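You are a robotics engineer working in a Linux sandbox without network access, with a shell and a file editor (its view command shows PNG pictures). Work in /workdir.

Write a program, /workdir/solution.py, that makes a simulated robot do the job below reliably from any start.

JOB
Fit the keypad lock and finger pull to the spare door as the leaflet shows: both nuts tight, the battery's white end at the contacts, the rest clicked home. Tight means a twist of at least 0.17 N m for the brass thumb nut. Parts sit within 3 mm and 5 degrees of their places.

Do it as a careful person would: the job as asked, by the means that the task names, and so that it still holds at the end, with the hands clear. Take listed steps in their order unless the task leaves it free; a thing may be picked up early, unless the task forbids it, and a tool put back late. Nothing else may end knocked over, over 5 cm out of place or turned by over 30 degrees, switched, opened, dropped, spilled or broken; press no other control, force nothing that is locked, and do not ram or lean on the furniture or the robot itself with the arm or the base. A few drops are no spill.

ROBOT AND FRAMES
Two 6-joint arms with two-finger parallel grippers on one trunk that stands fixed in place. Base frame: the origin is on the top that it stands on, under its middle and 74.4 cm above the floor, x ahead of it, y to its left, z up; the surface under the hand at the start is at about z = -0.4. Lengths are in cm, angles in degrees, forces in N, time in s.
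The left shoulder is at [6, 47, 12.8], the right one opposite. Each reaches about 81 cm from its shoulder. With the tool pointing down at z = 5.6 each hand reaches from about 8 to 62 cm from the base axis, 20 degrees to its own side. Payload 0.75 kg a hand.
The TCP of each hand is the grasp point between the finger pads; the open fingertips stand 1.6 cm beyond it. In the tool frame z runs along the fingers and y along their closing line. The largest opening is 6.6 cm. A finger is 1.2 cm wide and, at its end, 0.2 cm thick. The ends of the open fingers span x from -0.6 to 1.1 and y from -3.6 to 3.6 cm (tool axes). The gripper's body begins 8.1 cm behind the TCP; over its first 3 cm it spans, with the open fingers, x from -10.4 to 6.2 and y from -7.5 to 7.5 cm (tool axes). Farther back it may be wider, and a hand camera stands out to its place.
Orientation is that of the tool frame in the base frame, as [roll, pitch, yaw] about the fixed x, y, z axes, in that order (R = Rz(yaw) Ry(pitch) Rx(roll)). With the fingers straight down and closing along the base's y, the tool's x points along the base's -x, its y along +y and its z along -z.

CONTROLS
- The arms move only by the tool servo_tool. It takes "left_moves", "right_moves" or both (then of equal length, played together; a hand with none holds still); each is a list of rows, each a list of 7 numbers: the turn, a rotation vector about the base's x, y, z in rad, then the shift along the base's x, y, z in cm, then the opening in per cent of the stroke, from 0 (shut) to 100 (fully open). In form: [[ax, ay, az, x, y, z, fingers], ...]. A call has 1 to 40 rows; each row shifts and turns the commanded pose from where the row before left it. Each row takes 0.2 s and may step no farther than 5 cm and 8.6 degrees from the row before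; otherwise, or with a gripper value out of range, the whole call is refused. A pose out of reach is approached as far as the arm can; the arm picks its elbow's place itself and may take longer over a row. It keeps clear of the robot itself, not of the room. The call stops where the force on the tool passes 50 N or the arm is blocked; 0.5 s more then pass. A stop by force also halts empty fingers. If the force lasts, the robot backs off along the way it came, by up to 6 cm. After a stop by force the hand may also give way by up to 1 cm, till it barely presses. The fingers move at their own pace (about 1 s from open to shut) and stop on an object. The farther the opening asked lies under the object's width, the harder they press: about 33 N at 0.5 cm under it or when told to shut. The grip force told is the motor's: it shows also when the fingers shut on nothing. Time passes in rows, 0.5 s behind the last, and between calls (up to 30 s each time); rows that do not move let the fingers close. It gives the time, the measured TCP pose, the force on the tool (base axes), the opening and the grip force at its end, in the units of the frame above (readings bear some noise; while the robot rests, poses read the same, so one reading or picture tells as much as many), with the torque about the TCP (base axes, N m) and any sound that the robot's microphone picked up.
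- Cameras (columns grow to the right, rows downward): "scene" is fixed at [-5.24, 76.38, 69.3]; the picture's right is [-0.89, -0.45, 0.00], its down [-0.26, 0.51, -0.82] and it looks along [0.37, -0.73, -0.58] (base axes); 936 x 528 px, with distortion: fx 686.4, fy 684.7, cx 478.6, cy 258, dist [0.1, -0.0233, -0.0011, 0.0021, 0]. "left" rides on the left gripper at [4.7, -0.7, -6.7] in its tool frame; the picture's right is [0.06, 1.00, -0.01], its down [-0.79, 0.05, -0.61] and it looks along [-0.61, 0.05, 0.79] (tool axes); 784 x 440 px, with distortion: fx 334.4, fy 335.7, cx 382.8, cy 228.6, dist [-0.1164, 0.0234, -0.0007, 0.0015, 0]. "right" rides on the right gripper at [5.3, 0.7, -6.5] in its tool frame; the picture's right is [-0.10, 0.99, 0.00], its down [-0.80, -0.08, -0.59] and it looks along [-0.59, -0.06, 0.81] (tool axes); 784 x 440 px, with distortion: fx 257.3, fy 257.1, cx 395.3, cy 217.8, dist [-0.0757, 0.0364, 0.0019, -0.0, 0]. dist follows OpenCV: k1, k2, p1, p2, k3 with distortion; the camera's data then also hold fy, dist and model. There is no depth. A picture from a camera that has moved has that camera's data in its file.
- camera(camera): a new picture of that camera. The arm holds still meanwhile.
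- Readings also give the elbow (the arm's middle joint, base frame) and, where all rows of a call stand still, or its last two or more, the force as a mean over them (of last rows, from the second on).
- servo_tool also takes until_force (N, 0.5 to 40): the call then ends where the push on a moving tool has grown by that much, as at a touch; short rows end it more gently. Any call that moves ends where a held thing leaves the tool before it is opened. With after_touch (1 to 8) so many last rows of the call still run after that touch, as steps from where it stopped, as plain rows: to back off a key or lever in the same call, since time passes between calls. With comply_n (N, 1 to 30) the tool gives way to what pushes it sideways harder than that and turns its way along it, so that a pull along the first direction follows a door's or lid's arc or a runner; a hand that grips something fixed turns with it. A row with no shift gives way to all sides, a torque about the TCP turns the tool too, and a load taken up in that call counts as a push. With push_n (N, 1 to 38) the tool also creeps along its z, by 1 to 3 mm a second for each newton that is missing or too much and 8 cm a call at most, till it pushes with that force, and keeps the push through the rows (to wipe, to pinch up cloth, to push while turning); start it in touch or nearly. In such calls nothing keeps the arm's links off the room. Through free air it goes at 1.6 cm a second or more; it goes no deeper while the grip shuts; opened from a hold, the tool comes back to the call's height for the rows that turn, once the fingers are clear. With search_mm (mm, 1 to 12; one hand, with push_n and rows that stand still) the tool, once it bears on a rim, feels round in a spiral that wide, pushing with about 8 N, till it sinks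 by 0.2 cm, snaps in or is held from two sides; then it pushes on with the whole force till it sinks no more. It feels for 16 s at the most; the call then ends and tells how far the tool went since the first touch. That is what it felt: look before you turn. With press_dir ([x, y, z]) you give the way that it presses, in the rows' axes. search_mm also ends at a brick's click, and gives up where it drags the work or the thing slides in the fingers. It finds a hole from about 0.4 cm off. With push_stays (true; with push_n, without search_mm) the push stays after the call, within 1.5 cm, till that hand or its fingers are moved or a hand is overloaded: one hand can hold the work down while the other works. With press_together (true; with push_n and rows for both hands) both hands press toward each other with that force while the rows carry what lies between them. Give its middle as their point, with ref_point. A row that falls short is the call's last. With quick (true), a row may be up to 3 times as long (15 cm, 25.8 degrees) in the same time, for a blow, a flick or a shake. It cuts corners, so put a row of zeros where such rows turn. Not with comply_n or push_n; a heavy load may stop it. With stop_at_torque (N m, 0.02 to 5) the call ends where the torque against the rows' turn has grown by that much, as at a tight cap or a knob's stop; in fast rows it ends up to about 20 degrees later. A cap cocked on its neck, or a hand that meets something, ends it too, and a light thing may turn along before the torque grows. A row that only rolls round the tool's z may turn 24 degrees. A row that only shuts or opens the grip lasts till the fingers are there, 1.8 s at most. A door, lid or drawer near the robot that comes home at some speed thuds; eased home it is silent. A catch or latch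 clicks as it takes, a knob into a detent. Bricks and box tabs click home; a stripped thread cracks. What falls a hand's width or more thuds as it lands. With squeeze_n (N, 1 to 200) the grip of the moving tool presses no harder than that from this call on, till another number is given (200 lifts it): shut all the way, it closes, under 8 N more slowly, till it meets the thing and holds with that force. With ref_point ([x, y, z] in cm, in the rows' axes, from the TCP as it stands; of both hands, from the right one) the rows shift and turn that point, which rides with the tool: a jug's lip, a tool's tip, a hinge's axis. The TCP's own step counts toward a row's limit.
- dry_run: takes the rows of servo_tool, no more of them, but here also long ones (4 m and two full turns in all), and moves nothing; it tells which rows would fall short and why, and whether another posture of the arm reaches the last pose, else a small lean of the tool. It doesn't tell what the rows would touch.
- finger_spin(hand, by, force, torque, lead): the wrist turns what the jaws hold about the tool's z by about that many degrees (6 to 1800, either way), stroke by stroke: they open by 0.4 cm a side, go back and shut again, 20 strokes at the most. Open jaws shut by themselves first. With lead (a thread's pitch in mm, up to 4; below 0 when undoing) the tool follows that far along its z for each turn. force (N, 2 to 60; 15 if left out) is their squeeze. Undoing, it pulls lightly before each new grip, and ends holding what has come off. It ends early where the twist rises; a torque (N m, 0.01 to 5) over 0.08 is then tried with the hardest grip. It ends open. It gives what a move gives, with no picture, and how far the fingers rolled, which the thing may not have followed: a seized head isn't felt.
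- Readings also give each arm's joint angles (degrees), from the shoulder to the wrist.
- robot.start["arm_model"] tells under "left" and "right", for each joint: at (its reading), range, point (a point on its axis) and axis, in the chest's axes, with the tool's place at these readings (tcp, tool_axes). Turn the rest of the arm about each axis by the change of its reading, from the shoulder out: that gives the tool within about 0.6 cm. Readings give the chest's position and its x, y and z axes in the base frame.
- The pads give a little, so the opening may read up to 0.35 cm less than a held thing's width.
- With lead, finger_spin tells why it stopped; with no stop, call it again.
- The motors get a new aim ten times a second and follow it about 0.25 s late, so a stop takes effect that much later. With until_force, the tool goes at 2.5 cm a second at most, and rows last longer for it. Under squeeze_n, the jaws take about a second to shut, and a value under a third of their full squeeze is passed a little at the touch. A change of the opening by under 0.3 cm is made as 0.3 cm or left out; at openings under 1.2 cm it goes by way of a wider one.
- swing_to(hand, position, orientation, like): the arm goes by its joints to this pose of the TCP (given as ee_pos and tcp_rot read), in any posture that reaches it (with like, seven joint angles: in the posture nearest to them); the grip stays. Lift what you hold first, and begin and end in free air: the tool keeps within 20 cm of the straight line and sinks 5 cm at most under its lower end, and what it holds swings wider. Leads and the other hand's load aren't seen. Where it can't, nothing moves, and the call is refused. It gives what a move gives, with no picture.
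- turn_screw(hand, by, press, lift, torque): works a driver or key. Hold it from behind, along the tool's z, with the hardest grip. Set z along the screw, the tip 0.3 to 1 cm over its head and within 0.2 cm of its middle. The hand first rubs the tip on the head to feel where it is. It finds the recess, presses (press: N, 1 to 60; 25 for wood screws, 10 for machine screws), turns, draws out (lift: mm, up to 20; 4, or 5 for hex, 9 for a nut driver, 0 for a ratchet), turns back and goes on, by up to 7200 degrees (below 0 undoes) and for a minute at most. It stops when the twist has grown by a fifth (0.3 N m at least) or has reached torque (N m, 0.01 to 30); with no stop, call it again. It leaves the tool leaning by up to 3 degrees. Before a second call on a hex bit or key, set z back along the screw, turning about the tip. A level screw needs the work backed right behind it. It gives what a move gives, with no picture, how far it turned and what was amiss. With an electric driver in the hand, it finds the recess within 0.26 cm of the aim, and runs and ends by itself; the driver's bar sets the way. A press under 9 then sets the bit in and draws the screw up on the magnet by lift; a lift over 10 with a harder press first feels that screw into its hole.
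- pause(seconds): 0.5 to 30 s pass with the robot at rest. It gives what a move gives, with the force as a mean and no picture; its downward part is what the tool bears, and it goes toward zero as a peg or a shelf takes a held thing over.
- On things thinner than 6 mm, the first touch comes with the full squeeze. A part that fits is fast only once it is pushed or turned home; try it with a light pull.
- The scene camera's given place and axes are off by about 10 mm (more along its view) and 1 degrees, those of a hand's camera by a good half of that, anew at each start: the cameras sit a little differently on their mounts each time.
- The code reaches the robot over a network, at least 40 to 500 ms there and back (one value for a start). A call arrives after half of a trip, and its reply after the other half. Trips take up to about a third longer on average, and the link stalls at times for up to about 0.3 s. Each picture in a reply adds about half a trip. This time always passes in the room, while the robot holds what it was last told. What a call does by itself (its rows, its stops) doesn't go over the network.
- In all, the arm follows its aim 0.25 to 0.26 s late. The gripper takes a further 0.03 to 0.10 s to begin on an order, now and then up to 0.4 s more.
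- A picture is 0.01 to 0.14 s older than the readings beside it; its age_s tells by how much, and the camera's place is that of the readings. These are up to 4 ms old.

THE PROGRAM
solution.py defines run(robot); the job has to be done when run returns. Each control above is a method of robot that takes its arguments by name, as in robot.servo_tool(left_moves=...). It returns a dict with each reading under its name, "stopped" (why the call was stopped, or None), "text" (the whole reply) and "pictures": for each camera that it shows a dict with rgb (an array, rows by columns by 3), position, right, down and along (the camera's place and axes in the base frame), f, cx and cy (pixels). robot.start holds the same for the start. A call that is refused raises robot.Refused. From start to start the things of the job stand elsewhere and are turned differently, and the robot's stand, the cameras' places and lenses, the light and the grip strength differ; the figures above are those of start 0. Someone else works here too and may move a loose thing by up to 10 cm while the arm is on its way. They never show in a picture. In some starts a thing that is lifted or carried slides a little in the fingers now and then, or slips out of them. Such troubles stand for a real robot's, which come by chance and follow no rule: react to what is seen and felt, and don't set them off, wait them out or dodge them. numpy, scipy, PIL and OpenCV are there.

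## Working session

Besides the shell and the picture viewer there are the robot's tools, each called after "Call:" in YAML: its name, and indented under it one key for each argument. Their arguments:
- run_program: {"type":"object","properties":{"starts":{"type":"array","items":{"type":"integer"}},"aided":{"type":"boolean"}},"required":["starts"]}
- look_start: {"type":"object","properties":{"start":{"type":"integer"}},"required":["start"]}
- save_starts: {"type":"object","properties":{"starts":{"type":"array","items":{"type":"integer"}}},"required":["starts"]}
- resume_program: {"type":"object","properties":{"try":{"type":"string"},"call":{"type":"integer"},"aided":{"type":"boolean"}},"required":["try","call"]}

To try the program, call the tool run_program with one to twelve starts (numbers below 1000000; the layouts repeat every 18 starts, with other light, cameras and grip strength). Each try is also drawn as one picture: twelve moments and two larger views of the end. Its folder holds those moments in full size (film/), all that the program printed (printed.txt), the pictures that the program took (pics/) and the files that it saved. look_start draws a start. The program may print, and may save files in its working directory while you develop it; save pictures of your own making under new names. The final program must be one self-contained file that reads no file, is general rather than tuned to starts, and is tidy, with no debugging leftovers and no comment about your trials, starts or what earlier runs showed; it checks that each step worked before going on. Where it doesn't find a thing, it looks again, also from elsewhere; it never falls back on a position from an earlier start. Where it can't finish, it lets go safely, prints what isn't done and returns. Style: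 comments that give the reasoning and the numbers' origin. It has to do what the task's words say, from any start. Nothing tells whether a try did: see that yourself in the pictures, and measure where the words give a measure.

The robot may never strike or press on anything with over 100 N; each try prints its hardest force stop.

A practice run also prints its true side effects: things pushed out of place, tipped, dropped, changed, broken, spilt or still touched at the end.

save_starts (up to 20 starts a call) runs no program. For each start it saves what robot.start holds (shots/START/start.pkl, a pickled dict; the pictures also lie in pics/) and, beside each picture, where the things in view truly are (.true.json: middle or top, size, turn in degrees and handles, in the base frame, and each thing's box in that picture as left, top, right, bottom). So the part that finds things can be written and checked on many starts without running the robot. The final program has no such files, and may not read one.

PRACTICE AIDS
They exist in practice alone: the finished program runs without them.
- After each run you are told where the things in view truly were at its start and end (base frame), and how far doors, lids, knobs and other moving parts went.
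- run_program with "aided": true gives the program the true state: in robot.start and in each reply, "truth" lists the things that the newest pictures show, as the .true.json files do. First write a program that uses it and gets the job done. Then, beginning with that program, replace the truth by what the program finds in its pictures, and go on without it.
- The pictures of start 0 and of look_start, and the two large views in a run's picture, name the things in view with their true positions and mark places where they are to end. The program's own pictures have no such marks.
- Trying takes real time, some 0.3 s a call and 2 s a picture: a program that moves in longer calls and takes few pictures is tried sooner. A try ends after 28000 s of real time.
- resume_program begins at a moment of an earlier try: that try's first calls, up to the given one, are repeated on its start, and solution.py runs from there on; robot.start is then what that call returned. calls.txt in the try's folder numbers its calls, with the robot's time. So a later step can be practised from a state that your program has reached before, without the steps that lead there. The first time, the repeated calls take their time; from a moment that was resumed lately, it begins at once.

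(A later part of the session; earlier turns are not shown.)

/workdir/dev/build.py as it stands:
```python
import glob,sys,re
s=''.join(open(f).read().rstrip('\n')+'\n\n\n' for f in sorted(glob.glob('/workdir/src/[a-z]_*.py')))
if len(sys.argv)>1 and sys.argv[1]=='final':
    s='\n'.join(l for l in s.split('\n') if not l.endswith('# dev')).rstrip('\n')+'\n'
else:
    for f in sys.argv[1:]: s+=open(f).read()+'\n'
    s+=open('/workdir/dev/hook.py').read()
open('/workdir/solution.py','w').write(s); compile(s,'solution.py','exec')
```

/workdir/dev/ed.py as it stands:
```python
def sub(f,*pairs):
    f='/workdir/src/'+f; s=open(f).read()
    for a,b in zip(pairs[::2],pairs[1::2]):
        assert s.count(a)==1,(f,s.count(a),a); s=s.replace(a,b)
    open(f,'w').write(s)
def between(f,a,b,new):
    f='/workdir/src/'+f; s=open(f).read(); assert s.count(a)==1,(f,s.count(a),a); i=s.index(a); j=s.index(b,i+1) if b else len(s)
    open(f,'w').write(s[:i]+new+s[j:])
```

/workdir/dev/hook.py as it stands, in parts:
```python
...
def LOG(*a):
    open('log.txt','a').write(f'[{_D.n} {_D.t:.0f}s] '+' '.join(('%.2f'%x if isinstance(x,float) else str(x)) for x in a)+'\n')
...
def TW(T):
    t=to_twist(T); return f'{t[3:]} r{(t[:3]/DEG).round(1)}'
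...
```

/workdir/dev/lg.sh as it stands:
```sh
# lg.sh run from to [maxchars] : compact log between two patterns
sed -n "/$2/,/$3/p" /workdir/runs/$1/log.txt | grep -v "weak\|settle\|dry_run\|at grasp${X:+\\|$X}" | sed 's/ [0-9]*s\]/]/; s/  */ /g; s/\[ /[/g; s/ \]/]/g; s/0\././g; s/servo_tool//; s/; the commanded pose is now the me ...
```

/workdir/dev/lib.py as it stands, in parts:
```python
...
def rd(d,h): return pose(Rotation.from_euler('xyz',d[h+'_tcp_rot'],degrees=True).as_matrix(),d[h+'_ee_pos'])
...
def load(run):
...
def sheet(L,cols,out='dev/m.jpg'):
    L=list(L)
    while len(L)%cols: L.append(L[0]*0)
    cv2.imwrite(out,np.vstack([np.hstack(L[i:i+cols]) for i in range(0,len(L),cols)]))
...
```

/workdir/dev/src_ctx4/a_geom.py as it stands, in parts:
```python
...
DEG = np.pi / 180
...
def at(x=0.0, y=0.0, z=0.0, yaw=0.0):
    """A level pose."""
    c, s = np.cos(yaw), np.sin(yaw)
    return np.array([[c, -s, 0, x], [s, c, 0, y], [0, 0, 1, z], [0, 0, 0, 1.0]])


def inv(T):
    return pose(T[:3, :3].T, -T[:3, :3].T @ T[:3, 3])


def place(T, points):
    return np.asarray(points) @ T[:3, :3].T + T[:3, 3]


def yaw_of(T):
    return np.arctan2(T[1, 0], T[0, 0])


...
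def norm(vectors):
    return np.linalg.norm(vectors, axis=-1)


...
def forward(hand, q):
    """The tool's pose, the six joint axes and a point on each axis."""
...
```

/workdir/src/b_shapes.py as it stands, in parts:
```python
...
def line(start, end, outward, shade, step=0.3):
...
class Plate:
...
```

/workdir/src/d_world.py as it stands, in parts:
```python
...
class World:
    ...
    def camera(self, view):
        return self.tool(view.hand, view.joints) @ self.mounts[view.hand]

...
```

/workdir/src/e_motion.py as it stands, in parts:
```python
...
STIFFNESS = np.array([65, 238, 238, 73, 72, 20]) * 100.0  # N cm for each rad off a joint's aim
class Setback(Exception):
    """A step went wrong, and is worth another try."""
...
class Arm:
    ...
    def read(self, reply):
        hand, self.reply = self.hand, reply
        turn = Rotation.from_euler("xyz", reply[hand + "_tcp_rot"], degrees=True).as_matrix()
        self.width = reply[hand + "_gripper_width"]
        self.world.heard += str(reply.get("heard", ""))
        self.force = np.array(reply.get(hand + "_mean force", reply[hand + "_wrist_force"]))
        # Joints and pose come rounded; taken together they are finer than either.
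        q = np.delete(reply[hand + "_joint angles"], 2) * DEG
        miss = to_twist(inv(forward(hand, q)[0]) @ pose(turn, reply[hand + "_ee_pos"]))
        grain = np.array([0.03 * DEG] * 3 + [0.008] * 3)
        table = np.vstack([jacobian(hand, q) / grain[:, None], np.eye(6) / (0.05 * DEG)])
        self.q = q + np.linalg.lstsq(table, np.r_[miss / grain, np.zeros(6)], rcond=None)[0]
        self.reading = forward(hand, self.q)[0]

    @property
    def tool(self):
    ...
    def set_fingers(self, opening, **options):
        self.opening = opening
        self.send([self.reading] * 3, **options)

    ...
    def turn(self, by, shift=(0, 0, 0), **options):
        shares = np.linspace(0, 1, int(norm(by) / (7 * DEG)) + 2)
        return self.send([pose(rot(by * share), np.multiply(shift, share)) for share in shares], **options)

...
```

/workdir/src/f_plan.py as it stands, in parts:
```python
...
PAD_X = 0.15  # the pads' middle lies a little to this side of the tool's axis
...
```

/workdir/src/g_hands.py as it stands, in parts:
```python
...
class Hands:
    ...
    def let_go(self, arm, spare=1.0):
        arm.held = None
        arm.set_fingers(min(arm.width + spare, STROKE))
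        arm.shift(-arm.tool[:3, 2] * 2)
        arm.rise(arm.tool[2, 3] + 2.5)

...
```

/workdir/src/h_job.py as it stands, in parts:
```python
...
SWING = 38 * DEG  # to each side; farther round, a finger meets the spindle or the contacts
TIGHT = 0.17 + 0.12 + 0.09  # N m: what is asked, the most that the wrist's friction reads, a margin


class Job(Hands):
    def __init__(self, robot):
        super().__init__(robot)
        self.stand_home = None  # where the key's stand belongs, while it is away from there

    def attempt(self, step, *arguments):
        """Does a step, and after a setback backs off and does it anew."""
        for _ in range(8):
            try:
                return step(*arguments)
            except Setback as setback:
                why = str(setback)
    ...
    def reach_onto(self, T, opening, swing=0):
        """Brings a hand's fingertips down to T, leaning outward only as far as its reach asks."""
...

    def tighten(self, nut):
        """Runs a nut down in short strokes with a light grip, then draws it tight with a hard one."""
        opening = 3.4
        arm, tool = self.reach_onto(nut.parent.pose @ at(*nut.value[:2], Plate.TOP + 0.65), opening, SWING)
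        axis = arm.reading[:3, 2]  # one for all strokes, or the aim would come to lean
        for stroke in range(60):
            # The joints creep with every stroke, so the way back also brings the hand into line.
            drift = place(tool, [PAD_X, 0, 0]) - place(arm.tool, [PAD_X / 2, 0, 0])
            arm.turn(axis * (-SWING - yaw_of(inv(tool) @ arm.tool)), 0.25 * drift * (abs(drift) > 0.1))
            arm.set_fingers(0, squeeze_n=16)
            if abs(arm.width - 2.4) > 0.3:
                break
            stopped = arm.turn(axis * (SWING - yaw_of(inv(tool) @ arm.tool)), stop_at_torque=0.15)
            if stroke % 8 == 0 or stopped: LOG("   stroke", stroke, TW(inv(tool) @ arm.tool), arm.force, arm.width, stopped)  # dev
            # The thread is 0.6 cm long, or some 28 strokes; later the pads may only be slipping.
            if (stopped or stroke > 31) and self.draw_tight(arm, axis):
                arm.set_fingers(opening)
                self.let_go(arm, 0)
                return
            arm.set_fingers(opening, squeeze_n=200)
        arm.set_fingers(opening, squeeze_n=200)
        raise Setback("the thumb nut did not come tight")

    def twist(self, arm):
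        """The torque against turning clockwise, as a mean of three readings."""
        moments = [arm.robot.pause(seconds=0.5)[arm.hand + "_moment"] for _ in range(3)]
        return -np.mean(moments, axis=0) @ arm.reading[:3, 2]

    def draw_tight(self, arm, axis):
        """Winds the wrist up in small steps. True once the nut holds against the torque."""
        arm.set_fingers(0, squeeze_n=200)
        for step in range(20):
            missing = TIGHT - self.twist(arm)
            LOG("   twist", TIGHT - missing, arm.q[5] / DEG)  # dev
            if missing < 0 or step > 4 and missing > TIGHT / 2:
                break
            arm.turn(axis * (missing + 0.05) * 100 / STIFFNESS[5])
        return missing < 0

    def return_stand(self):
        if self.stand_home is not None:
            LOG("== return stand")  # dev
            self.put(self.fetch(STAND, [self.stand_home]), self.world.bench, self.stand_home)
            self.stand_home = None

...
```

```bash
cd /workdir; for s in 26 19 25; do echo "--$s"; grep "twist\|stroke\|!!" runs/025_start$s/log.txt | sed 's/ [0-9]*s\]/]/; s/  */ /g; s/\b0\././g; s/twist/t/; s/\[ /[/g; s/ \]/]/g; s/stroke/s/; s/the torque.*/STOP/' | awk '{ if ($2=="t") printf " %s", $3; else printf "\n%s", substr($0,1,90)}' | cut -c1-190 | head -c 2600; done
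```

```text
--26

[318] s 0 [. -.06 .25] r[.6 .2 37.6] [1.4 -2.8 -.1] 2.38 None
[350] s 8 [-.13 -.16 .07] r[.4 .5 37.7] [4. -8.3 .] 2.42 None
[382] s 16 [-.03 -.09 .05] r[.1 .7 37.4] [.3 -1. .4] 2.40 None
[414] s 24 [-.04 -.11 .03] r[.1 .8 38.] [-1.5 2.4 -.5] 2.40 None
[430] s 28 [-.05 -.05 -.02] r[-.2 .7 20.2] [.2 .2 .3] 2.38 stopped in row 9 (left hand): S -.12 .16 .18 .19 .19 .21 .20 .23 .19 .23 .19
[478] s 29 [-.01 .16 -.02] r[-1.3 .2 -30.9] [-1. 1.9 -.5] 2.40 stopped in row 3 (left hand -.12 .20 .22 .22 .25 .20 .26 .24 .24 .27 .26 .22 .23 .24 .29 .19 .27 .22 .32 .23
[563] s 30 [-.02 .11 -.] r[-1. .5 -21.7] [.4 1.9 .5] 2.38 stopped in row 3 (left hand): ST -.15 .23 .29 .27 .28 .26 .27 .29 .24 .30 .26 .24 .29 .29 .25 .26 .32 .23 .33 .20
[648] s 31 [-.02 .11 -.04] r[-1. .5 -17.6] [-.2 .6 -.1] 2.38 stopped in row 5 (left hand): -.18 .27 .26 .25 .26 .27 .29 .25 .28 .27 .26 .25 .30 .30 .25 .29 .32 .26 .32 .26
[733] s 32 [-.01 .17 .03] r[-1.2 .3 -33.6] [-.4 1.5 .] 2.42 stopped in row 3 (left hand):  -.14 .28 .29 .26 .32 .30 .28 .31 .29 .27 .31 .26 .32 .27 .30 .35 .28 .28 .30 .30
[818] s 33 [-.03 .2 .03] r[-1.2 .1 -34.3] [-.3 .2 .8] 2.40 stopped in row 3 (left hand): S -.05 .26 .27 .34 .33 .27 .34 .29 .37 .26 .33 .28 .36 .22 .35 .29 .37 .28 .36 .33
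[903] s 34 [-.04 .18 .04] r[-1. .3 -30.3] [.7 .9 1.7] 2.40 stopped in row 3 (left hand): S -.04 .30 .30 .38 .30 .34 .31 .34 .35 .29 .36 .30 .34 .29 .36 .29 .25 .37 .25 .34
[988] s 35 [-.25 .31 .03] r[-1. .1 -27.5] [-.2 -1.1 -.8] 2.38 stopped in row 3 (left hand) -.13 .33 .24 .35 .35 .30 .33 .30 .33 .34 .35 .28 .35 .29 .32 .34 .33 .27 .36 .28
[1073] s 36 [-.2 .2 .05] r[-.7 .3 -23.7] [.2 1.1 -.8] 2.38 stopped in row 3 (left hand): S -.12 .34 .31 .36 .32 .34 .28 .32 .37 .25 .38
[1209] s 0 [-.13 -.15 .21] r[.7 -. 37.7] [4.2 -7.6 .6] 2.38 None
[1241] s 8 [-.14 -.13 -.04] r[.7 .1 37.7] [-1.5 .2 .9] 2.38 None
[1273] s 16 [-.06 -.07 .37] r[.1 .9 37.3] [2.3 -2.8 -.4] 2.38 None
[1305] s 24 [-.07 -.09 -.18] r[.4 .5 37.7] [1.5 -3. .] 2.38 None
[1321] s 28 [-.07 -.04 .08] r[.4 .6 28.5] [1.8 -1.4 -1.] 2.38 stopped in row 11 (left hand -.11 .16 .16 .18 .19 .20 .19
[1353] s 29 [-.02 .14 -.14] r[-1.3 -.2 -25.7] [1. 1. .2] 2.38 stopped in row 3 (left hand) -.09 .21 .22 .21 .25 .15
[1381] s 30 [-.01 .12 -.18] r[-1.3 . -23.8] [-.1 -.2 .6] 2.38 stopped in row 3 (left hand) -.10 .20 .23 .24 .22 .22 .23 .25 .21 .28 .25 .24 .25 .25 .23 .25 .23 .23 .29 .27
[1466] s 31 [-.07 .14 -.46] r[-1. -.1 -15.1] [-4.3 5.3 -3.2] 2.38 stopped in row 5 (left h -.11 .24 .27 .27 .28 .26 .27 .27 .25 .26 .25 .26 .27 .28 .29 .26 .30 .28 .25 .33
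[1551] s 32 [-.15 .27 -.44] r--19

[250] s 0 [-.19 -.26 .33] r[.9 -.2 37.6] [2.5 -7.5 -.3] 2.40 None
[282] s 8 [-.04 -.14 .21] r[.4 .2 37.4] [5.4 -8.6 -.6] 2.40 None
[314] s 16 [.01 -.13 -.] r[. .5 37.2] [3.6 -7.2 .1] 2.43 None
[346] s 24 [.11 -.06 .05] r[-. .7 37.2] [-.4 -.9 .] 2.43 None
[366] s 29 [-.19 .05 .07] r[-.7 -.5 -26.] [.9 -.6 .6] 2.37 stopped in row 3 (left hand): S -.09 .20 .19 .22 .22 .16
[394] s 30 [.01 -.11 .14] r[.6 .9 37.2] [. .5 -.2] 2.37 stopped in row 11 (left hand): STO -.06 .26 .22 .20 .25 .22 .27 .26 .24 .23 .25 .27 .25 .24 .29 .23 .28 .24 .24 .28
[479] s 31 [.01 -.08 .15] r[-.6 -.3 -14.8] [.4 .3 -.4] 2.37 stopped in row 5 (left hand):  -.11 .26 .29 .20 .25 .27 .30 .24 .23 .29 .27 .24 .27 .28 .26 .24 .28 .24 .27 .25
[564] s 32 [.29 .11 .14] r[-.1 1.5 37.9] [-2.1 3.1 .] 2.37 None .09 .20 .20 .24 .28 .23 .21 .23 .28 .24 .20 .26 .28 .28 .24 .27 .28 .30 .29 .23
[649] s 33 [-.18 .1 .12] r[-.8 -1. -34.7] [. 1.1 -.5] 2.37 stopped in row 3 (left hand): S -.07 .28 .30 .25 .29 .28 .29 .28 .29 .29 .30 .28 .28 .30 .26 .30 .29 .26 .25 .23
[734] s 34 [-.27 .12 .11] r[-.8 -1.1 -30.7] [.5 1.4 1.] 2.37 stopped in row 3 (left hand): -.11 .28 .28 .27 .26 .29 .29 .29 .26 .31 .28 .30 .28 .32 .24 .29 .28 .24 .26 .30 .28 .27 .30 .28 .3
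[989] s 37 [-.22 .01 .15] r[-.3 -.6 -16.4] [-.3 -.4 1.2] 2.37 stopped in row 5 (left hand) .00 .27 .34 .26 .34 .28 .33 .26 .32 .28 .35 .30 .34 .31 .33 .29 .33 .34 .29 .32
[1074] s 38 [-.38 .03 .13] r[-.2 -.7 -15.4] [.9 .5 -1.] 2.37 stopped in row 5 (left hand): -.14 .30 .31 .29 .33 .26 .33 .31 .31 .30 .35 .29 .32 .30 .33 .32 .33 .32 .34 .31
[1159] s 39 [-.64 .09 .12] r[-. -1. -13.6] [.7 -.4 -.1] 2.37 stopped in row 6 (left hand): -.10 .31 .32 .25 .31 .32 .26 .32 .32 .25 .35 .39
[1315] s 0 [-.04 -.11 .43] r[.5 .4 37.4] [-2.1 1. .2] 2.37 None
[1347] s 8 [-.03 -.11 .29] r[.2 .7 37.8] [-.7 -.6 .3] 2.37 None
[1379] s 16 [-.06 -.12 .14] r[.1 .8 37.2] [-1.2 1.1 1.] 2.37 None
[1411] s 24 [-.06 -.13 .1] r[. 1.1 37.5] [-1.1 .7 .4] 2.37 None
[1431] s 29 [-.19 .2 -.02] r[-1.3 .1 -29.] [1.7 -.6 1.1] 2.40 stopped in row 3 (left hand) -.08 .21 .20 .22 .21 .20 .22 .23 .21 .23 .23 .20 .25 .24 .23 .25 .25 .23 .22 .26
[1516] s 30 [-.23 .18 .06] r[-1. .2 -20.] [-1.5 3.3 .6] 2.37 stopped in row 4 (left hand): -.15 .24 .24 .25 .24 .25 .28 .21 .25 .26 .31 .25 .25 .26 .31 .27 .24 .24 .28 .27
[1605] s 32 [.06 -.02 .3] r[. 1.1 37.5] [6.3 -8.5 3.6] 2.40 None .13 .17 .15 .07 .05 .09
[1633] s 33 [-.16 .11 .11] r[-.8 .2 -12.] [-4.6 4.2 -.6] 2.37 stopped in row 6 (left hand) -.13 .28 .26 .30 .26 .28 .28 .28 .28 .28 .23 .30 .29 .28 .30 .27 .29 .26 .30 .26
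[1718] s 34 [-.32 .06 .03] r[-.--25

[209] !! the thumb nut is no longer where it was
[247] !! the right arm was stopped: out of reach
[320] s 0 [-.03 -.08 .09] r[.6 .1 37.7] [1. -2.9 .4] 2.37 None
[352] s 8 [-.06 -.09 .12] r[.3 .6 37.5] [-1.1 .4 .8] 2.39 None
[384] s 16 [-.13 -.16 .09] r[.1 .7 37.5] [-1.4 1.6 -.4] 2.41 None
[416] s 24 [-.06 -.1 .19] r[-. 1. 37.3] [.7 -3.5 -.1] 2.37 None
[440] s 30 [-.13 . .16] r[-.7 .6 9.3] [1.6 -2.8 .4] 2.37 stopped in row 8 (left hand): STO -.08 .19 .17 .20 .18 .19 .21 .23 .20 .23 .20 .23 .22 .22 .19
[508] s 32 [.14 .06 .22] r[-.5 1.4 37.5] [-3.2 5.7 -.2] 2.39 None .09 .01 -.01 .08 .15 .18 .11 .02 .05 .08 .02 .17 .09 .03 .07 .08 .14 .21 .17 .04 .04 .03 .11 .09 .18 -.00 .06 .09 .05 .14 .1
[680] s 38 [.35 .14 .24] r[-.9 1.8 24.1] [-.2 .6 .5] 2.39 stopped in row 10 (left hand): S -.01 .21 .19 .22 .19 .06
[708] s 39 [1.64 .68 .38] r[-2.8 4.3 22.7] [-2.7 3.9 1.2] 1.20 stopped in row 10 (left han -.06 .12 .13 .13 .16 .04
[736] !! the thumb nut did not come tight
[750] s 0 [-.26 .21 .21] r[-.4 -.2 -14.4] [3.1 -2.6 2.] 2.38 stopped in row 5 (left hand): -.04 .22 .24 .20 .24 .21 .23 .23 .26 .23 .25 .22 .29 .25 .24 .23 .25 .24 .24 .27
[863] s 8 [.14 .03 .09] r[.2 1.1 37.9] [-3. 4. -.8] 2.41 None
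[867] s 9 [.25 .12 .11] r[-.1 1.4 25.2] [-.2 1.6 -.1] 2.37 stopped in row 11 (left hand):  -.01 .25 .24 .24 .24 .24 .26 .26 .28 .24 .26 .25 .24 .25 .27 .24 .26 .28 .27 .26
[952] s 10 [.81 .42 .34] r[-.8 2.7 26.2] [-1.1 1.5 1.8] 2.23 stopped in row 11 (left hand) -.11 .12 .13 .13 .16 .15
[984] s 12 [1.18 .25 .37] r[-1.1 3.3 10.1] [.7 -2. 1.] 2.00 stopped in row 9 (left hand):  -.05 .08 .09 .13 .16 .02
[1012] !! the thumb nut did not come tight
[1026] s 0 [.11 .01 .18] r[.4 .3 36.7] [-2.5 1.5 .4] 2.42 None
[1030] s 1 [-.01 .07 .21] r[-.2 .1 -1.] [.3 1.1 -.3] 2.37 stopped in row 8 (left hand): ST -.02 .25 .28 .24 .26 .21 .28 .26 .23 .28 .29 .28 .25 .28 .27 .28 .26 .26 .28 .28
[1139] s 8 [.01 -.06 -.04] r[.3 .5 37.1] [-1.2 -1.2 -.3] 2.39 None
[1167] s 15 [.28 .07 .09] r[-.7 .6 5.8] [-.7 2.4 1.1] 2.38 stopped in row 8 (left hand): S .07 .26 .25 .28 .27 .29 .27 .25 .27 .27 .27 .28 .28 .25 .29 .27 .31 .30 .26 .31
[1252] s 16 [1.05 .37 .14] r[-1.7 2.2 18.8] [-1.4 1.3 -.2] 2.02 stopped in row 9 (left han -.08 .21 .29 .20 -.11 -.10
[1280] s 17 [1.37 1.23 .08] r[-3.6 4.1 36.9] [2.1 -3.3 3.6] .00 stopped in row 11 (left ha .03 .10 .07 .09 .07 .10
[1308] !! the thumb nut did not come tight
[1321] s 0 [.07 -.01 .29] r[.3 .4 36.9] [.7 -3.3 1.4] 2.39 None
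[1333] s 3 [.2 .1 .09] r[-.2 1.2 34.9] [-.1 .6 .2] 2.38 stopped in row 11 (left hand): STO -.02 .27 .29 .28 .30 .29 .29 .29 .24 .29 .2
```

```bash
cd /workdir && cat > dev/t31.py <<'E'
exec(open('dev/lib.py').read())
for run in sys.argv[1:]:
    log=pickle.load(open(f'runs/{run}/dev.pkl','rb'))['log']
    if run==sys.argv[1]: print([k for k in [r for n,m,a,r in log if m=='pause'][5] if k.startswith('left')])
    print(run,set(str(r.get('heard')) for n,m,a,r in log))
    tw=lambda r:-np.dot(r['left_moment'],rd(r,'left')[:3,2])
    S=[i for i,(n,m,a,r) in enumerate(log) if 'stop_at_torque' in a and 'left_moves' in a][:45]
    print(' back %.3f shut %.3f fwd %.3f sd %.3f'%(np.mean([tw(log[i-2][3]) for i in S[:25]]),np.mean([tw(log[i-1][3]) for i in S[:25]]),np.mean([tw(log[i][3]) for i in S[:25]]),np.std([tw(log[i][3]) for i in S[:25]])), 'grip',log[S[3]][3]['left_grip_force'])
    ang=0;pts=[];prev=None
    for n,m,a,r in log[S[0]-1:S[-1]]:
        if 'left_moment' not in r: continue
        q=r['left_joint angles'][6]; shut=abs(r['left_gripper_width']-2.4)<.15
        if prev and prev[1] and shut:
            ang+=prev[0]-q
            if m=='servo_tool': mv=abs(prev[0]-q)>.15
            if mv: pts.append((ang,tw(r)))
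        prev=q,shut
        if r['left_gripper_width']>5: break
    P=np.array(pts); print(' ',' '.join(f'{a}:{P[k,1].mean():.2f}' for a in range(1950,2700,25) if (k:=(P[:,0]>=a)&(P[:,0]<a+25)).any()))
E
python dev/t31.py 025_start26 025_start19 025_start22 025_start23 025_start25
```

```text
['left_ee_pos', 'left_tcp_rot', 'left_wrist_force', 'left_mean force', 'left_moment', 'left_gripper_width', 'left_grip_force', 'left_joint angles', 'left_elbow']
025_start26 {'snap', 'None'}
 back -0.078 shut -0.033 fwd 0.082 sd 0.022 grip 14.6
  1975:0.06 2050:0.07 2125:0.11 2175:0.16 2200:0.25 2225:0.37 2250:0.24 2275:0.33 2300:0.26 2325:0.37
025_start19 {'snap', 'None'}
 back -0.071 shut -0.041 fwd 0.094 sd 0.022 grip 13.9
  1950:0.04 2025:0.10 2100:0.11 2175:0.21 2200:0.13 2275:0.22 2300:0.27 2400:0.29 2425:0.28 2500:0.32 2575:0.27 2600:0.35 2625:0.36 2650:0.30 2675:0.25
025_start22 {'snap', 'None'}
 back -0.078 shut -0.009 fwd 0.093 sd 0.029 grip 15.1
  1950:0.07 2025:0.11 2100:0.04 2175:0.10 2200:0.24 2225:0.30 2250:0.24 2325:0.18 2400:0.26 2425:0.27 2500:0.28 2550:0.30 2575:0.32 2650:0.24 2675:0.30
025_start23 {'snap', 'None'}
 back -0.076 shut -0.032 fwd 0.080 sd 0.028 grip 15.8
  1950:0.12 2025:0.07 2100:0.12 2175:0.26 2250:0.27 2325:0.24 2350:0.30 2425:0.20 2500:0.19 2575:0.22 2600:0.30 2625:0.26
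025_start25 {'snap', 'None'}
 back -0.076 shut -0.046 fwd 0.098 sd 0.031 grip 12.9
  1950:0.08 2025:0.10 2100:0.10 2175:0.08 2250:0.10 2300:0.23 2375:0.15 2450:0.11 2475:0.10 2550:0.09 2625:0.13
```

```bash
cd /workdir && cat > dev/t32.py <<'E'
exec(open('dev/lib.py').read())
ims=[]
for run in sys.argv[1:]:
    log=pickle.load(open(f'runs/{run}/dev.pkl','rb'))['log']
    tw=lambda r:-np.dot(r['left_moment'],rd(r,'left')[:3,2])
    ang=0;pts=[];prev=None;hard=False;nut=[]
    for n,m,a,r in log:
        if 'left_moment' not in r or m=='dry_run': continue
        q=r['left_joint angles'][6]; shut=abs(r['left_gripper_width']-2.4)<.15
        hard=r['left_grip_force']>22
        if 'stop_at_torque' in a:
            p=np.array(r['left_ee_pos'])
            if not nut or norm(p-nut[-1][0])>6: nut.append([p,[],0])
            lastS=n
        if nut and n-lastS<90 and prev and prev[1] and shut and hard and norm(np.array(r['left_ee_pos'])-nut[-1][0])<1:
            nut[-1][2]+=prev[0]-q; nut[-1][1].append((nut[-1][2],tw(r),m=='pause',lastS,r['left_grip_force']))
        prev=q,shut
    for p,P,_ in nut:
        im=np.full((200,780,3),255,np.uint8)
        for y in (0,.1,.2,.3,.4): cv2.line(im,(0,int(180-y*400)),(780,int(180-y*400)),(200,200,200))
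        for x in range(0,390,50): cv2.line(im,(2*x,0),(2*x,200),(220,220,220))
        ids=sorted(set(x[3] for x in P))
        for a,t,ps,k,g in P: cv2.circle(im,(int(a*2),int(180-t*400)),1,[(255,0,0),(0,0,255)][ids.index(k)%2],-1)
        cv2.putText(im,run+' grip %.0f'%np.mean([x[4] for x in P] or [0]),(500,190),0,.5,(0,0,0)); ims.append(im)
sheet(ims,2,'dev/m.png')
E
python dev/t32.py 025_start26 025_start19 025_start22 025_start23 025_start25
```

```text
(no output)
```

View /workdir/dev/m.png

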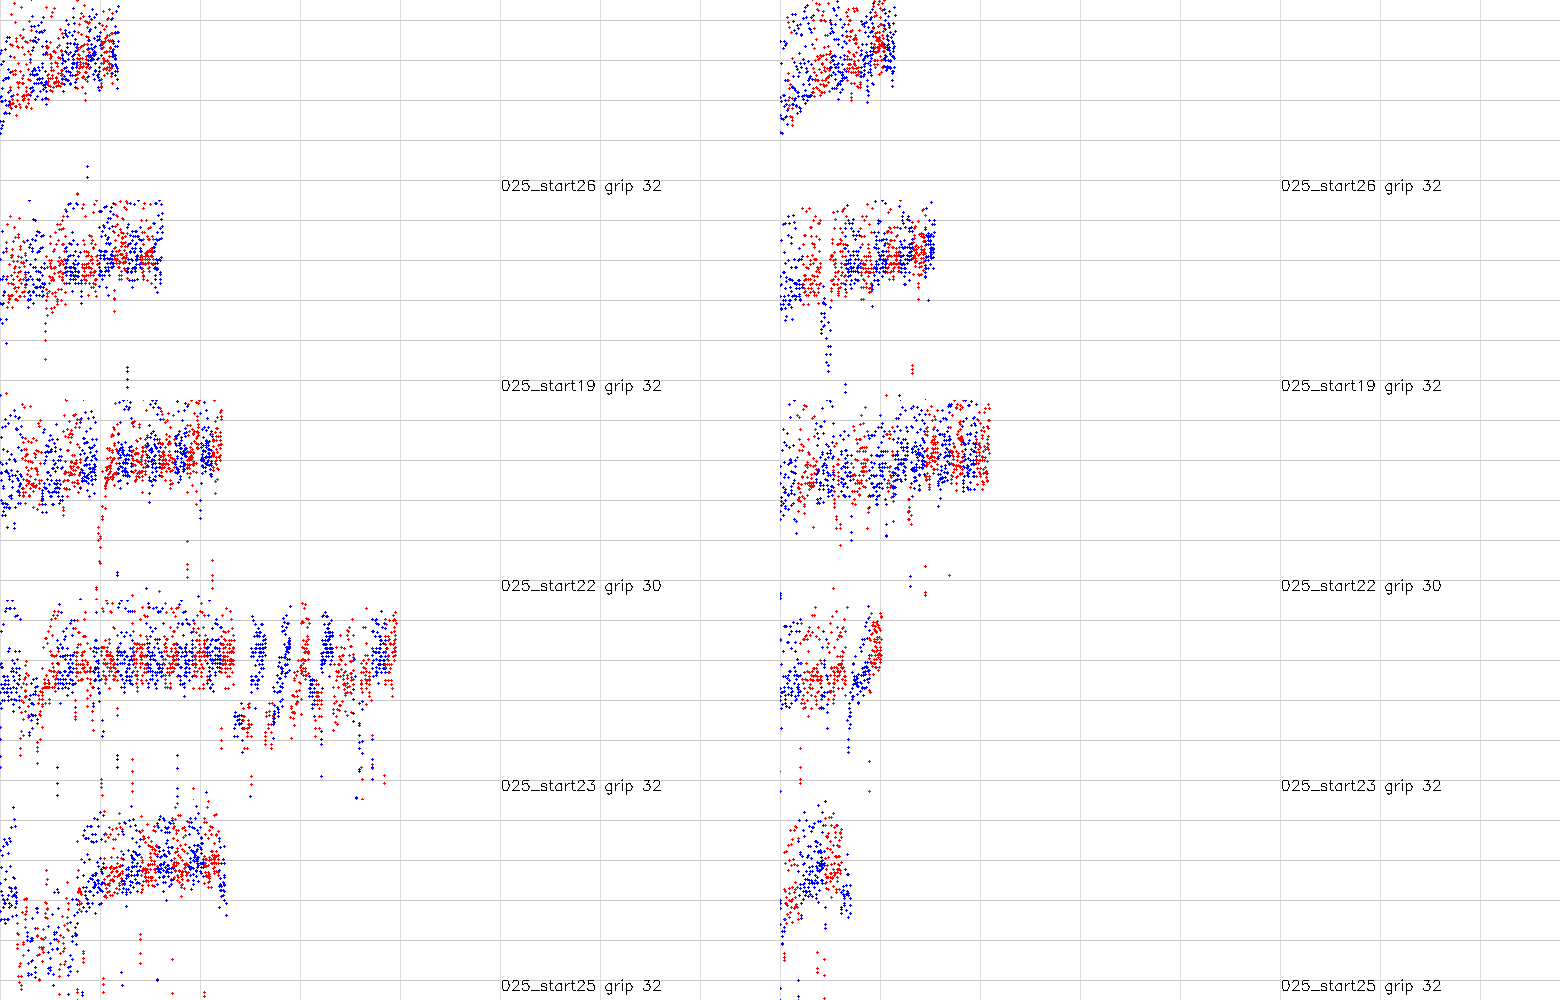

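```bash
cd /workdir && cat > dev/t33.py <<'E'
exec(open('dev/lib.py').read())
for run,rs in (('025_start26',[(430,476),(478,560),(563,645),(733,815),(988,1070)]),('025_start19',[(394,476),(649,730),(1074,1156)])):
    log=pickle.load(open(f'runs/{run}/dev.pkl','rb'))['log']
    tw=lambda r:-np.dot(r['left_moment'],rd(r,'left')[:3,2])
    for a_,b in rs:
        I=[i for i in range(a_+8,b-4) if log[i][1]=='servo_tool']
        Q=lambda r:r['left_joint angles'][6]
        print(a_,'tq',np.mean([[tw(log[i+k][3]) for k in range(4)] for i in I],0),'dq',np.mean([[Q(log[i+k-1][3])-Q(log[i+k][3]) for k in range(4)] for i in I],0),'cmd %.2f'%np.mean([norm(np.sum(log[i][2]['left_moves'],0)[:3])/DEG for i in I]),'dt',np.mean([[log[i+k][3]['t']-log[i+k-1][3]['t'] for k in range(4)] for i in I],0))
print(log[365][3]['stopped'])
print([(log[i][1][0],round(tw(log[i][3]),2).item(),log[i][3]['left_joint angles'][6]) for i in range(1090,1110)])
E
python dev/t33.py; ls runs/025_start26; tail -5 runs/025_start26/printed.txt | cut -c1-300
```

```text
430 tq [0.32 0.23 0.19 0.18] dq [0.34 0.16 0.09 0.03] cmd 0.67 dt [0.87 1.14 1.14 1.13]
478 tq [0.4  0.3  0.24 0.2 ] dq [0.18 0.21 0.14 0.04] cmd 0.54 dt [0.84 1.16 1.15 1.16]
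563 tq [0.4  0.31 0.26 0.24] dq [0.11 0.18 0.11 0.06] cmd 0.45 dt [0.87 1.13 1.16 1.12]
733 tq [0.39 0.32 0.29 0.26] dq [0.14 0.16 0.08 0.03] cmd 0.40 dt [0.86 1.14 1.16 1.16]
988 tq [0.41 0.34 0.32 0.3 ] dq [0.11 0.13 0.05 0.03] cmd 0.32 dt [0.86 1.14 1.14 1.15]
394 tq [0.36 0.28 0.24 0.22] dq [0.17 0.21 0.11 0.03] cmd 0.52 dt [0.96 1.3  1.29 1.29]
649 tq [0.39 0.3  0.28 0.25] dq [0.16 0.18 0.07 0.01] cmd 0.43 dt [0.97 1.29 1.27 1.29]
1074 tq [0.37 0.33 0.31 0.3 ] dq [0.17 0.1  0.06 0.03] cmd 0.34 dt [0.98 1.28 1.27 1.29]
stopped in row 3 (left hand): the torque grew by the amount asked; the commanded pose is now the measured one
[('s', 0.43, 72.4), ('p', 0.35, 72.3), ('p', 0.34, 72.2), ('p', 0.29, 72.1), ('s', 0.25, 72.1), ('p', 0.27, 72.0), ('p', 0.26, 72.0), ('p', 0.26, 72.0), ('s', 0.44, 71.7), ('p', 0.37, 71.5), ('p', 0.32, 71.4), ('p', 0.29, 71.4), ('s', 0.29, 71.4), ('p', 0.31, 71.4), ('p', 0.31, 71.4), ('p', 0.3, 71.4), ('s', 0.4, 70.6), ('p', 0.31, 70.5), ('p', 0.32, 70.4), ('p', 0.31, 70.4)]
calls.txt
dev.pkl
film
film.png
log.txt
pics
printed.txt
solution.py
The lock and the pull are fitted.
```

```bash
cd /workdir && python - <<'E'
import pickle
log=pickle.load(open('runs/025_start26/dev.pkl','rb'))['log']
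for n,m,a,r in log[1100:1300]:
    l=[t for t in r.get('truth',[]) if 'nut' in t['name'] and t['centre'][2]>4]
    if l: print(n,m,l); break
print(set(m for n,m,a,r in log if r.get('truth')))
E
sed -n '424,432p' runs/025_start26/calls.txt | cut -c1-150; cat > dev/e5.py <<'E'
def run(robot):
    w=World(); arm=Arm(robot,w,'left'); arm.opening=0; ax=arm.reading[:3,2]
    def yaw():
        l=[t for t in robot.camera(camera='left').get('truth',[]) if 'nut' in t['name'] and t['centre'][2]>4]
        return [(t['yaw'],t['foot_top_z'][0]) for t in l]
    tw=lambda:round(float(-np.dot(arm.reply['left_moment'],ax)),2)
    LOG('start',arm.q[5]/DEG,yaw())
    arm.set_fingers(0,squeeze_n=200)
    for k in range(16):
        arm.turn(ax*4*DEG); LOG('q %.1f'%(arm.q[5]/DEG),tw(),yaw())
        if tw()>.2: break
    for target in (.25,.3,.35,.4,.45,.5):
        ts=[]
        for k in range(12):
            arm.turn(ax*max(target+.06-tw(),0.001)/20); ts.append(tw())
        LOG(target,'mean %.2f q %.1f'%(np.mean(ts),arm.q[5]/DEG),yaw(),w.heard)
    ts=[]
    for k in range(10): arm.read(robot.pause(seconds=2)); ts.append(tw())
    LOG(ts,arm.q[5]/DEG,yaw())
    arm.set_fingers(3.4); LOG('open',tw(),arm.q[5]/DEG,yaw()); robot.pause(seconds=20); LOG(yaw())
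    arm.set_fingers(0)
    for target in (.15,.2,.25,.3,.35,.4,.45,.5):
        ts=[]
        for k in range(6):
            arm.turn(-ax*max(target+.06+tw(),0.001)/20); ts.append(tw())
        LOG(-target,'mean %.2f q %.1f'%(np.mean(ts),arm.q[5]/DEG),yaw(),w.heard)
    arm.set_fingers(3.4)
E
python dev/build.py dev/e5.py
```

```text
1101 pause [{'name': 'brass thumb nut', 'centre': [31.1, 9.6, 5.5], 'size': [2.5, 2.5, 1.4], 'yaw': 64.0, 'tilt': 0, 'foot_top_z': [4.8, 6.2]}]
{'dry_run', 'camera', 'pause', 'servo_tool'}
424 812.1 s servo_tool
425 813.7 s servo_tool
426 817.1 s servo_tool
427 818.4 s servo_tool
428 821.2 s servo_tool
429 822.7 s servo_tool
430 826.7 s servo_tool
431 827.8 s servo_tool
432 828.9 s pause
```

Call:
resume_program:
  try: "025_start19"
  call: 365
  aided: true

```text
start 19: the program ran to its end; ended at 965 s after 156 calls; force stops 0; side effects: the hand isn't clear of lock plate; picture: runs/026_start19/film.png
truly, at the start (base frame, cm): lock plate middle [37.4, 15.1, 1.5], turned 105.0 degrees; blue finger pull middle [53.2, -31.8, 0.3], turned -78.0 degrees; brass thumb nut middle [9.6, -24.1, 0.0], turned 8.0 degrees; brass thumb nut middle [28.8, -26.9, 0.0], turned 20.0 degrees; green block battery middle [39.2, 26.5, 0.2], turned -137.0 degrees; keypad cover middle [8.2, 29.9, 0.9], turned 130.0 degrees; silver lock knob middle [14.4, -26.9, 0.6], turned -179.0 degrees; red master key middle [22.3, -43.3, 2.0], turned 77.0 degrees; key stand middle [22.3, -43.3, 0.2], turned -103.0 degrees; keypad lock leaflet middle [66.3, 22.7, 13.6], turned -91.0 degrees
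truly, at the end (base frame, cm): lock plate middle [36.5, 7.1, 5.3], turned -90.0 degrees; blue finger pull middle [36.3, -0.4, 2.7], turned -92.0 degrees; brass thumb nut middle [29.8, 7.3, 4.8], turned 12.0 degrees; brass thumb nut middle [28.8, -26.9, 0.0], turned 20.0 degrees; green block battery middle [39.1, 26.5, 0.2], turned -137.0 degrees; keypad cover middle [8.2, 29.9, 0.9], turned 130.0 degrees; silver lock knob middle [14.4, -26.9, 0.6], turned -179.0 degrees; red master key middle [22.3, -43.3, 2.0], turned 77.0 degrees; key stand middle [22.3, -43.3, 0.2], turned -103.0 degrees; keypad lock leaflet middle [66.3, 22.7, 13.6], turned -91.0 degrees
```

```bash
cd /workdir && cat runs/026*/log.txt | cut -c1-140 | head -50
```

```text
[2 0s] start 95.86 [(13.0, 4.1)]
[5 786s] q 92.6 0.22 [(13.0, 4.1)]
[18 798s] 0.25 mean 0.22 q 88.9 [(13.0, 4.1)] 
[31 811s] 0.30 mean 0.26 q 85.6 [(12.0, 4.1)] 
[44 823s] 0.35 mean 0.33 q 82.8 [(10.0, 4.1)] 
[57 835s] 0.40 mean 0.37 q 80.0 [(8.0, 4.1)] 
[70 847s] 0.45 mean 0.41 q 76.3 [(6.0, 4.1)] 
[83 859s] 0.50 mean 0.42 q 71.5 [(3.0, 4.1)] 
[94 888s] [0.25, 0.24, 0.2, 0.21, 0.19, 0.19, 0.18, 0.19, 0.18, 0.19] 71.04 [(3.0, 4.1)]
[96 890s] open 0.12 70.80 [(3.0, 4.1)]
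[98 911s] [(3.0, 4.1)]
[106 919s] -0.15 mean -0.10 q 72.7 [(3.0, 4.1)] 
[113 925s] -0.20 mean -0.17 q 74.1 [(3.0, 4.1)] 
[120 931s] -0.25 mean -0.23 q 75.8 [(3.0, 4.1)] 
[127 938s] -0.30 mean -0.24 q 77.5 [(4.0, 4.1)] 
[134 944s] -0.35 mean -0.30 q 79.4 [(5.0, 4.1)] 
[141 950s] -0.40 mean -0.33 q 82.0 [(6.0, 4.1)] 
[148 956s] -0.45 mean -0.35 q 84.9 [(8.0, 4.1)] 
[155 963s] -0.50 mean -0.32 q 88.8 [(12.0, 4.1)] 
[156 964s] cpu 1.43
```

```bash
cd /workdir && python - <<'E'
exec(open('dev/ed.py').read())
between('h_job.py','    def tighten','    def return_stand','''    def tighten(self, nut):
        """Runs a nut down in short strokes with a light grip, then draws it tight with a hard one."""
        opening = 3.4
        arm, tool = self.reach_onto(nut.parent.pose @ at(*nut.value[:2], Plate.TOP + 0.65), opening, SWING)
        axis = arm.reading[:3, 2]  # one for all strokes, or the aim would come to lean
        frictions, stiff, tight = [], False, False
        for stroke in range(50):
            # The joints creep with every stroke, so the way back also brings the hand into line.
            drift = place(tool, [PAD_X, 0, 0]) - place(arm.tool, [PAD_X / 2, 0, 0])
            start = -SWING / 4 if stiff else -SWING
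            arm.turn(axis * (start - yaw_of(inv(tool) @ arm.tool)), 0.25 * drift * (abs(drift) > 0.1))
            frictions.append(abs(arm.twist))
            arm.set_fingers(0, squeeze_n=200 if stiff else 16)
            if abs(arm.width - 2.4) > 0.3:
                break
            if stiff:
                stiff, tight = False, self.draw_tight(arm, axis, np.median(frictions))
            else:
                arm.turn(axis * (SWING - yaw_of(inv(tool) @ arm.tool)), stop_at_torque=0.5)
                # The thread takes some 29 strokes; after that the pads may be slipping unfelt.
                stiff = arm.twist > np.median(frictions) + 0.08 or stroke > 31
            if stroke % 12 == 0 or stiff: LOG("   stroke", stroke, TW(inv(tool) @ arm.tool), arm.force, arm.width, arm.twist)  # dev
            if tight:
                break
            arm.set_fingers(opening, squeeze_n=200)
        arm.set_fingers(opening, squeeze_n=200)
        self.let_go(arm, 0)
        if not tight:
            raise Setback("the thumb nut did not come tight")

    def draw_tight(self, arm, axis, friction):
        """Keeps the wrist wound up against the nut. True if that takes the torque that is asked.

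        The pads creep, so a quarter of the twist is gone by the time that it is read: a wrist
        wound up to twice the torque shows about one and a half times it.
        """
        twists = [0]
        for _ in range(14):
            arm.turn(axis * max(2 * TIGHT - twists[-1], 0.01) * 100 / STIFFNESS[5])
            twists.append(arm.twist - friction)
        LOG("   twist", np.array(twists), friction)  # dev
        return np.mean(twists[-8:]) > TIGHT + 0.02  # twice the noise of that mean

''')
between('h_job.py','TIGHT = 0.17 +','\n\n\nclass Job','TIGHT = 0.17  # N m, as the job asks')
sub('e_motion.py','''        self.reading = forward(hand, self.q)[0]
''','''        self.reading = forward(hand, self.q)[0]
        self.twist = -self.reading[:3, 2] @ reply[hand + "_moment"]  # against turning clockwise
''')
E
W=170 dev/lg.sh 025_start18 "== finger" "no longer" 2200; echo; echo ---19; W=170 dev/lg.sh 025_start19 "== battery" "stop" 1500; echo ---24;  W=170 dev/lg.sh 025_start24 "door" "== finger" 1500;  W=170 dev/lg.sh 025_start24 "== lock" "stop" 2000
```

```text
[63] == finger pull
[64] fetch finger pull right False [65.46 -2.61 -.12] [-4.7 -.35 2.78] r[9.4 9.4 -89.6]
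[68] again finger pull [(128, .8), (158, 1.0), (30, .2), (20, .14), (14, .14)]
[69] fetch finger pull right False [64.71 -19.84 -.09] [-4.7 -.35 2.78] r[9.4 9.4 -89.6]
[73] again finger pull [(158, 1.0), (158, 1.0), (24, .17), (25, .17), (12, .1)]
[79] hover 70 .62 [-.17 -.12 .07] r[.1 -.6 -.3]
[82] hover 89 .73 [-.05 -.03 -.13] r[. . -.1]
[86] !! the fingers did not get round the finger pull
[89] == finger pull
[90] fetch finger pull right False [65.1 -2.23 .54] [-4.7 -.06 2.93] r[9.4 -9.4 89.6]
[95] again finger pull [(117, .7), (148, .91), (23, .17), (29, .15), (24, .14)]
[96] fetch finger pull right False [65.52 -2.55 -.11] [-4.7 -.26 3.01] r[18.8 -18.8 88.6]
[100] again finger pull [(136, .85), (136, .85), (23, .13), (35, .18), (23, .11)]
[105] hover 155 .88 [.05 -.07 -.] r[-.2 -. .1]
[109] !! the fingers did not get round the finger pull
[113] == finger pull
[114] fetch finger pull right False [65.56 -2.57 -.2] [-4.7 -.26 3.01] r[18.8 -18.8 88.6]
[118] again finger pull [(78, .42), (91, .47), (19, .11), (17, .09), (17, .14)]
[118] again finger pull [(78, .42), (91, .47), (63, .32), (62, .32), (19, .11)]
[118] !! the finger pull is no longer where it was
[121] == finger pull
[134] search finger pull [65.56 -2.6 -.23] [(85, 73), (85, 73), (85, 73), (56, 176), (85, 73), (85, 72), (51, 28), (82, 64), (41, 36), (81, 64), (38, 36), (53, 49), (30, 
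[134] found [66.24 -19.86 1.02] truth-est [-1.44 -1.14 -1.92] yaw -.3 tilt 72
[135] fetch finger pull right False [66.24 -19.86 1.02] [-4.7 -.54 2.7] r[18.8 18.8 -88.6]
[139] again finger pull [(127, .99)]
[144] hover 119 .99 [. .08 .21] r[.5 .3 -.]
[148] hover 116 1.00 [. .02 -.01] r[.3 .1 .]
[152] !! the fingers did not get round the finger pull
[156] == finger pull
[157] fetch finger pull right False [66.46 -2.19 1.07] [-4.7 -.54 2.7] r[18.8 18.8 -88.6]
[161] again finger pull [(37, .26)]
[161] again finger pull [(37, .26), (26, .17), (55, .27), (9, .15), (31, .17)]
[161] !! the finger pull is no longer where it was
[164] == finger pull
[177] search finger pull [66.46 -2.2 -.2] [(91, 1), (43, 166), (90, 1), (9
---19
[2340] == battery
[2341] fetch battery left True [38.5 26.3 -.84] [-.05 . 2.28] r[. . .]
[2347] again battery [(89, .87), (89, .87), (53, .63), (49, .49)]
[2352] hover 7 .07 [-.09 -.08 .22] r[-. -.1 .2]
[2352] !! the battery is no longer where it was
[2356] == battery
[2368] search battery [38.69 26.4 -.82] [(82, 1), (82, 1), (82, 1), (79, 1), (79, 1), (82, 1), (83, 178), (58, 87), (62, 113), (48, 1), (54, 10), (49, 3), (48, 1), (28, 5
[2368] found [46.06 29.02 .9] truth-est [.54 -.22 -1.6] yaw 179.9 tilt 0
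[2368] !!!! stop no hand can get the battery out from where it lies
---24
[64] door [36.24 -6.51 3.8 -.13] -.49 14
[64] keypad cover [(np.float64(1.25), array([4.5 , 27.75])), (np.float64(.48), array([36.75, 34.96]))] truth-est [. -.15 -.21] yaw -.9 tilt 0
[64] finger pull [(np.float64(.87), array([36.5 , -5.25])), (np.float64(.23), array([35.5 , -49.57]))] truth-est [-1. -.15 -.21] yaw -3.1 tilt 0
[64] lock plate [(np.float64(.49), array([35.7, 7.9])), (np.float64(.15), array([35. , 9.06]))] truth-est [-.2 -.3 -.21] yaw .6 tilt 0
[64] key stand [(np.float64(.62), array([29.4 , -4.17])), (np.float64(.32), array([29.5, -38.9]))] truth-est [-.6 -.13 -.21] yaw .0 tilt 0
[64] battery [(np.float64(.79), array([55.11, 12.46])), (np.float64(.14), array([56.31, 11.66]))] truth-est [-.01 -.36 -.21] yaw -5.7 tilt 0
[64] thumb nut [(np.float64(.82), array([5.1, -18.6])), (np.float64(.43), array([16.05, -29.5]))] truth-est [-.5 .2 -.21] yaw -.0 tilt 0
[64] thumb nut [(np.float64(.43), array([16.05, -29.5])), (np.float64(.05), array([3.29, -1.81]))] truth-est [-.55 -. -.21] yaw .0 tilt 0
[64] knob [(np.float64(.55), array([2.64, -45.27])), (np.float64(.13), array([72.27, -34.71]))] truth-est [-.64 -.03 -.21] yaw -1.9 tilt 0
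[64] == finger pull
[86] above [. .] [-.04 .08 2.02] r[-. -. .1] [.67 1.76 2.14]
[87] stray [-.03 -.06] [.01 -.03]
[90] grip 116 1.00 change [.01 . .] r[-.1 .7 .1]
[90] down [-.12 -.04 .58] r[-.3 -.5 -.] tool [-.12 .04 -.58] [1.31 2.3 9.5] truth-est [-.47 -.34 -.04] yaw -.5 tilt 1
[102] seated finger pull 1.00 [-. .04 .05 .] truth-est [-.32 [119] == lock plate
[120] fetch lock plate left True [35.7 7.9 -.71] [-3.41 .15 3.98] r[. . 9.]
[125] again lock plate [(126, .95), (126, .95), (57, .5), (72, .8), (53, .25)]
[130] hover 83 .72 [. -.01 .04] r[-.1 -.3 -.2]
[133] shut .76 [-.05 .03 .12] r[-.2 .2 -.2] [-.02 -.81 2.43]
[134] slid [12.99 7.5 .] [12.92 7.51 -.01] [-1.7 4.4 4.4]
[141] grip 125 .88 change [-.01 .01 .03] r[-.8 . -.2]
[147] grip 124 .87 change [-. . -.] r[. . .]
[153] grip 125 .88 change [. . -.] r[. . -.]
[157] grip 125 .88 change [-. . .] r[. . .]
[157] above [. .] [-.13 .03 2.63] r[-.2 .2 -.] [.38 -1.63 -.92]
[158] stray [.05 -.05] [.02 .]
[161] grip 118 .86 change [-. -. .] r[.1 -. .]
[161] down [-.06 .03 -.06] r[. -. -.1] tool [-.03 .06 .06] [1.99 -3.77 4.42] truth-est [-.24 -.24 .09] yaw -.4 tilt 0
[176] seated lock plate .94 [-.03 .03 -.08 -.] truth-est [-.27 -.23 .09] yaw -.5 tilt 0
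[176] == thumb nut
[176] !!!! stop no hand can get the thumb nut out from where it lies
```

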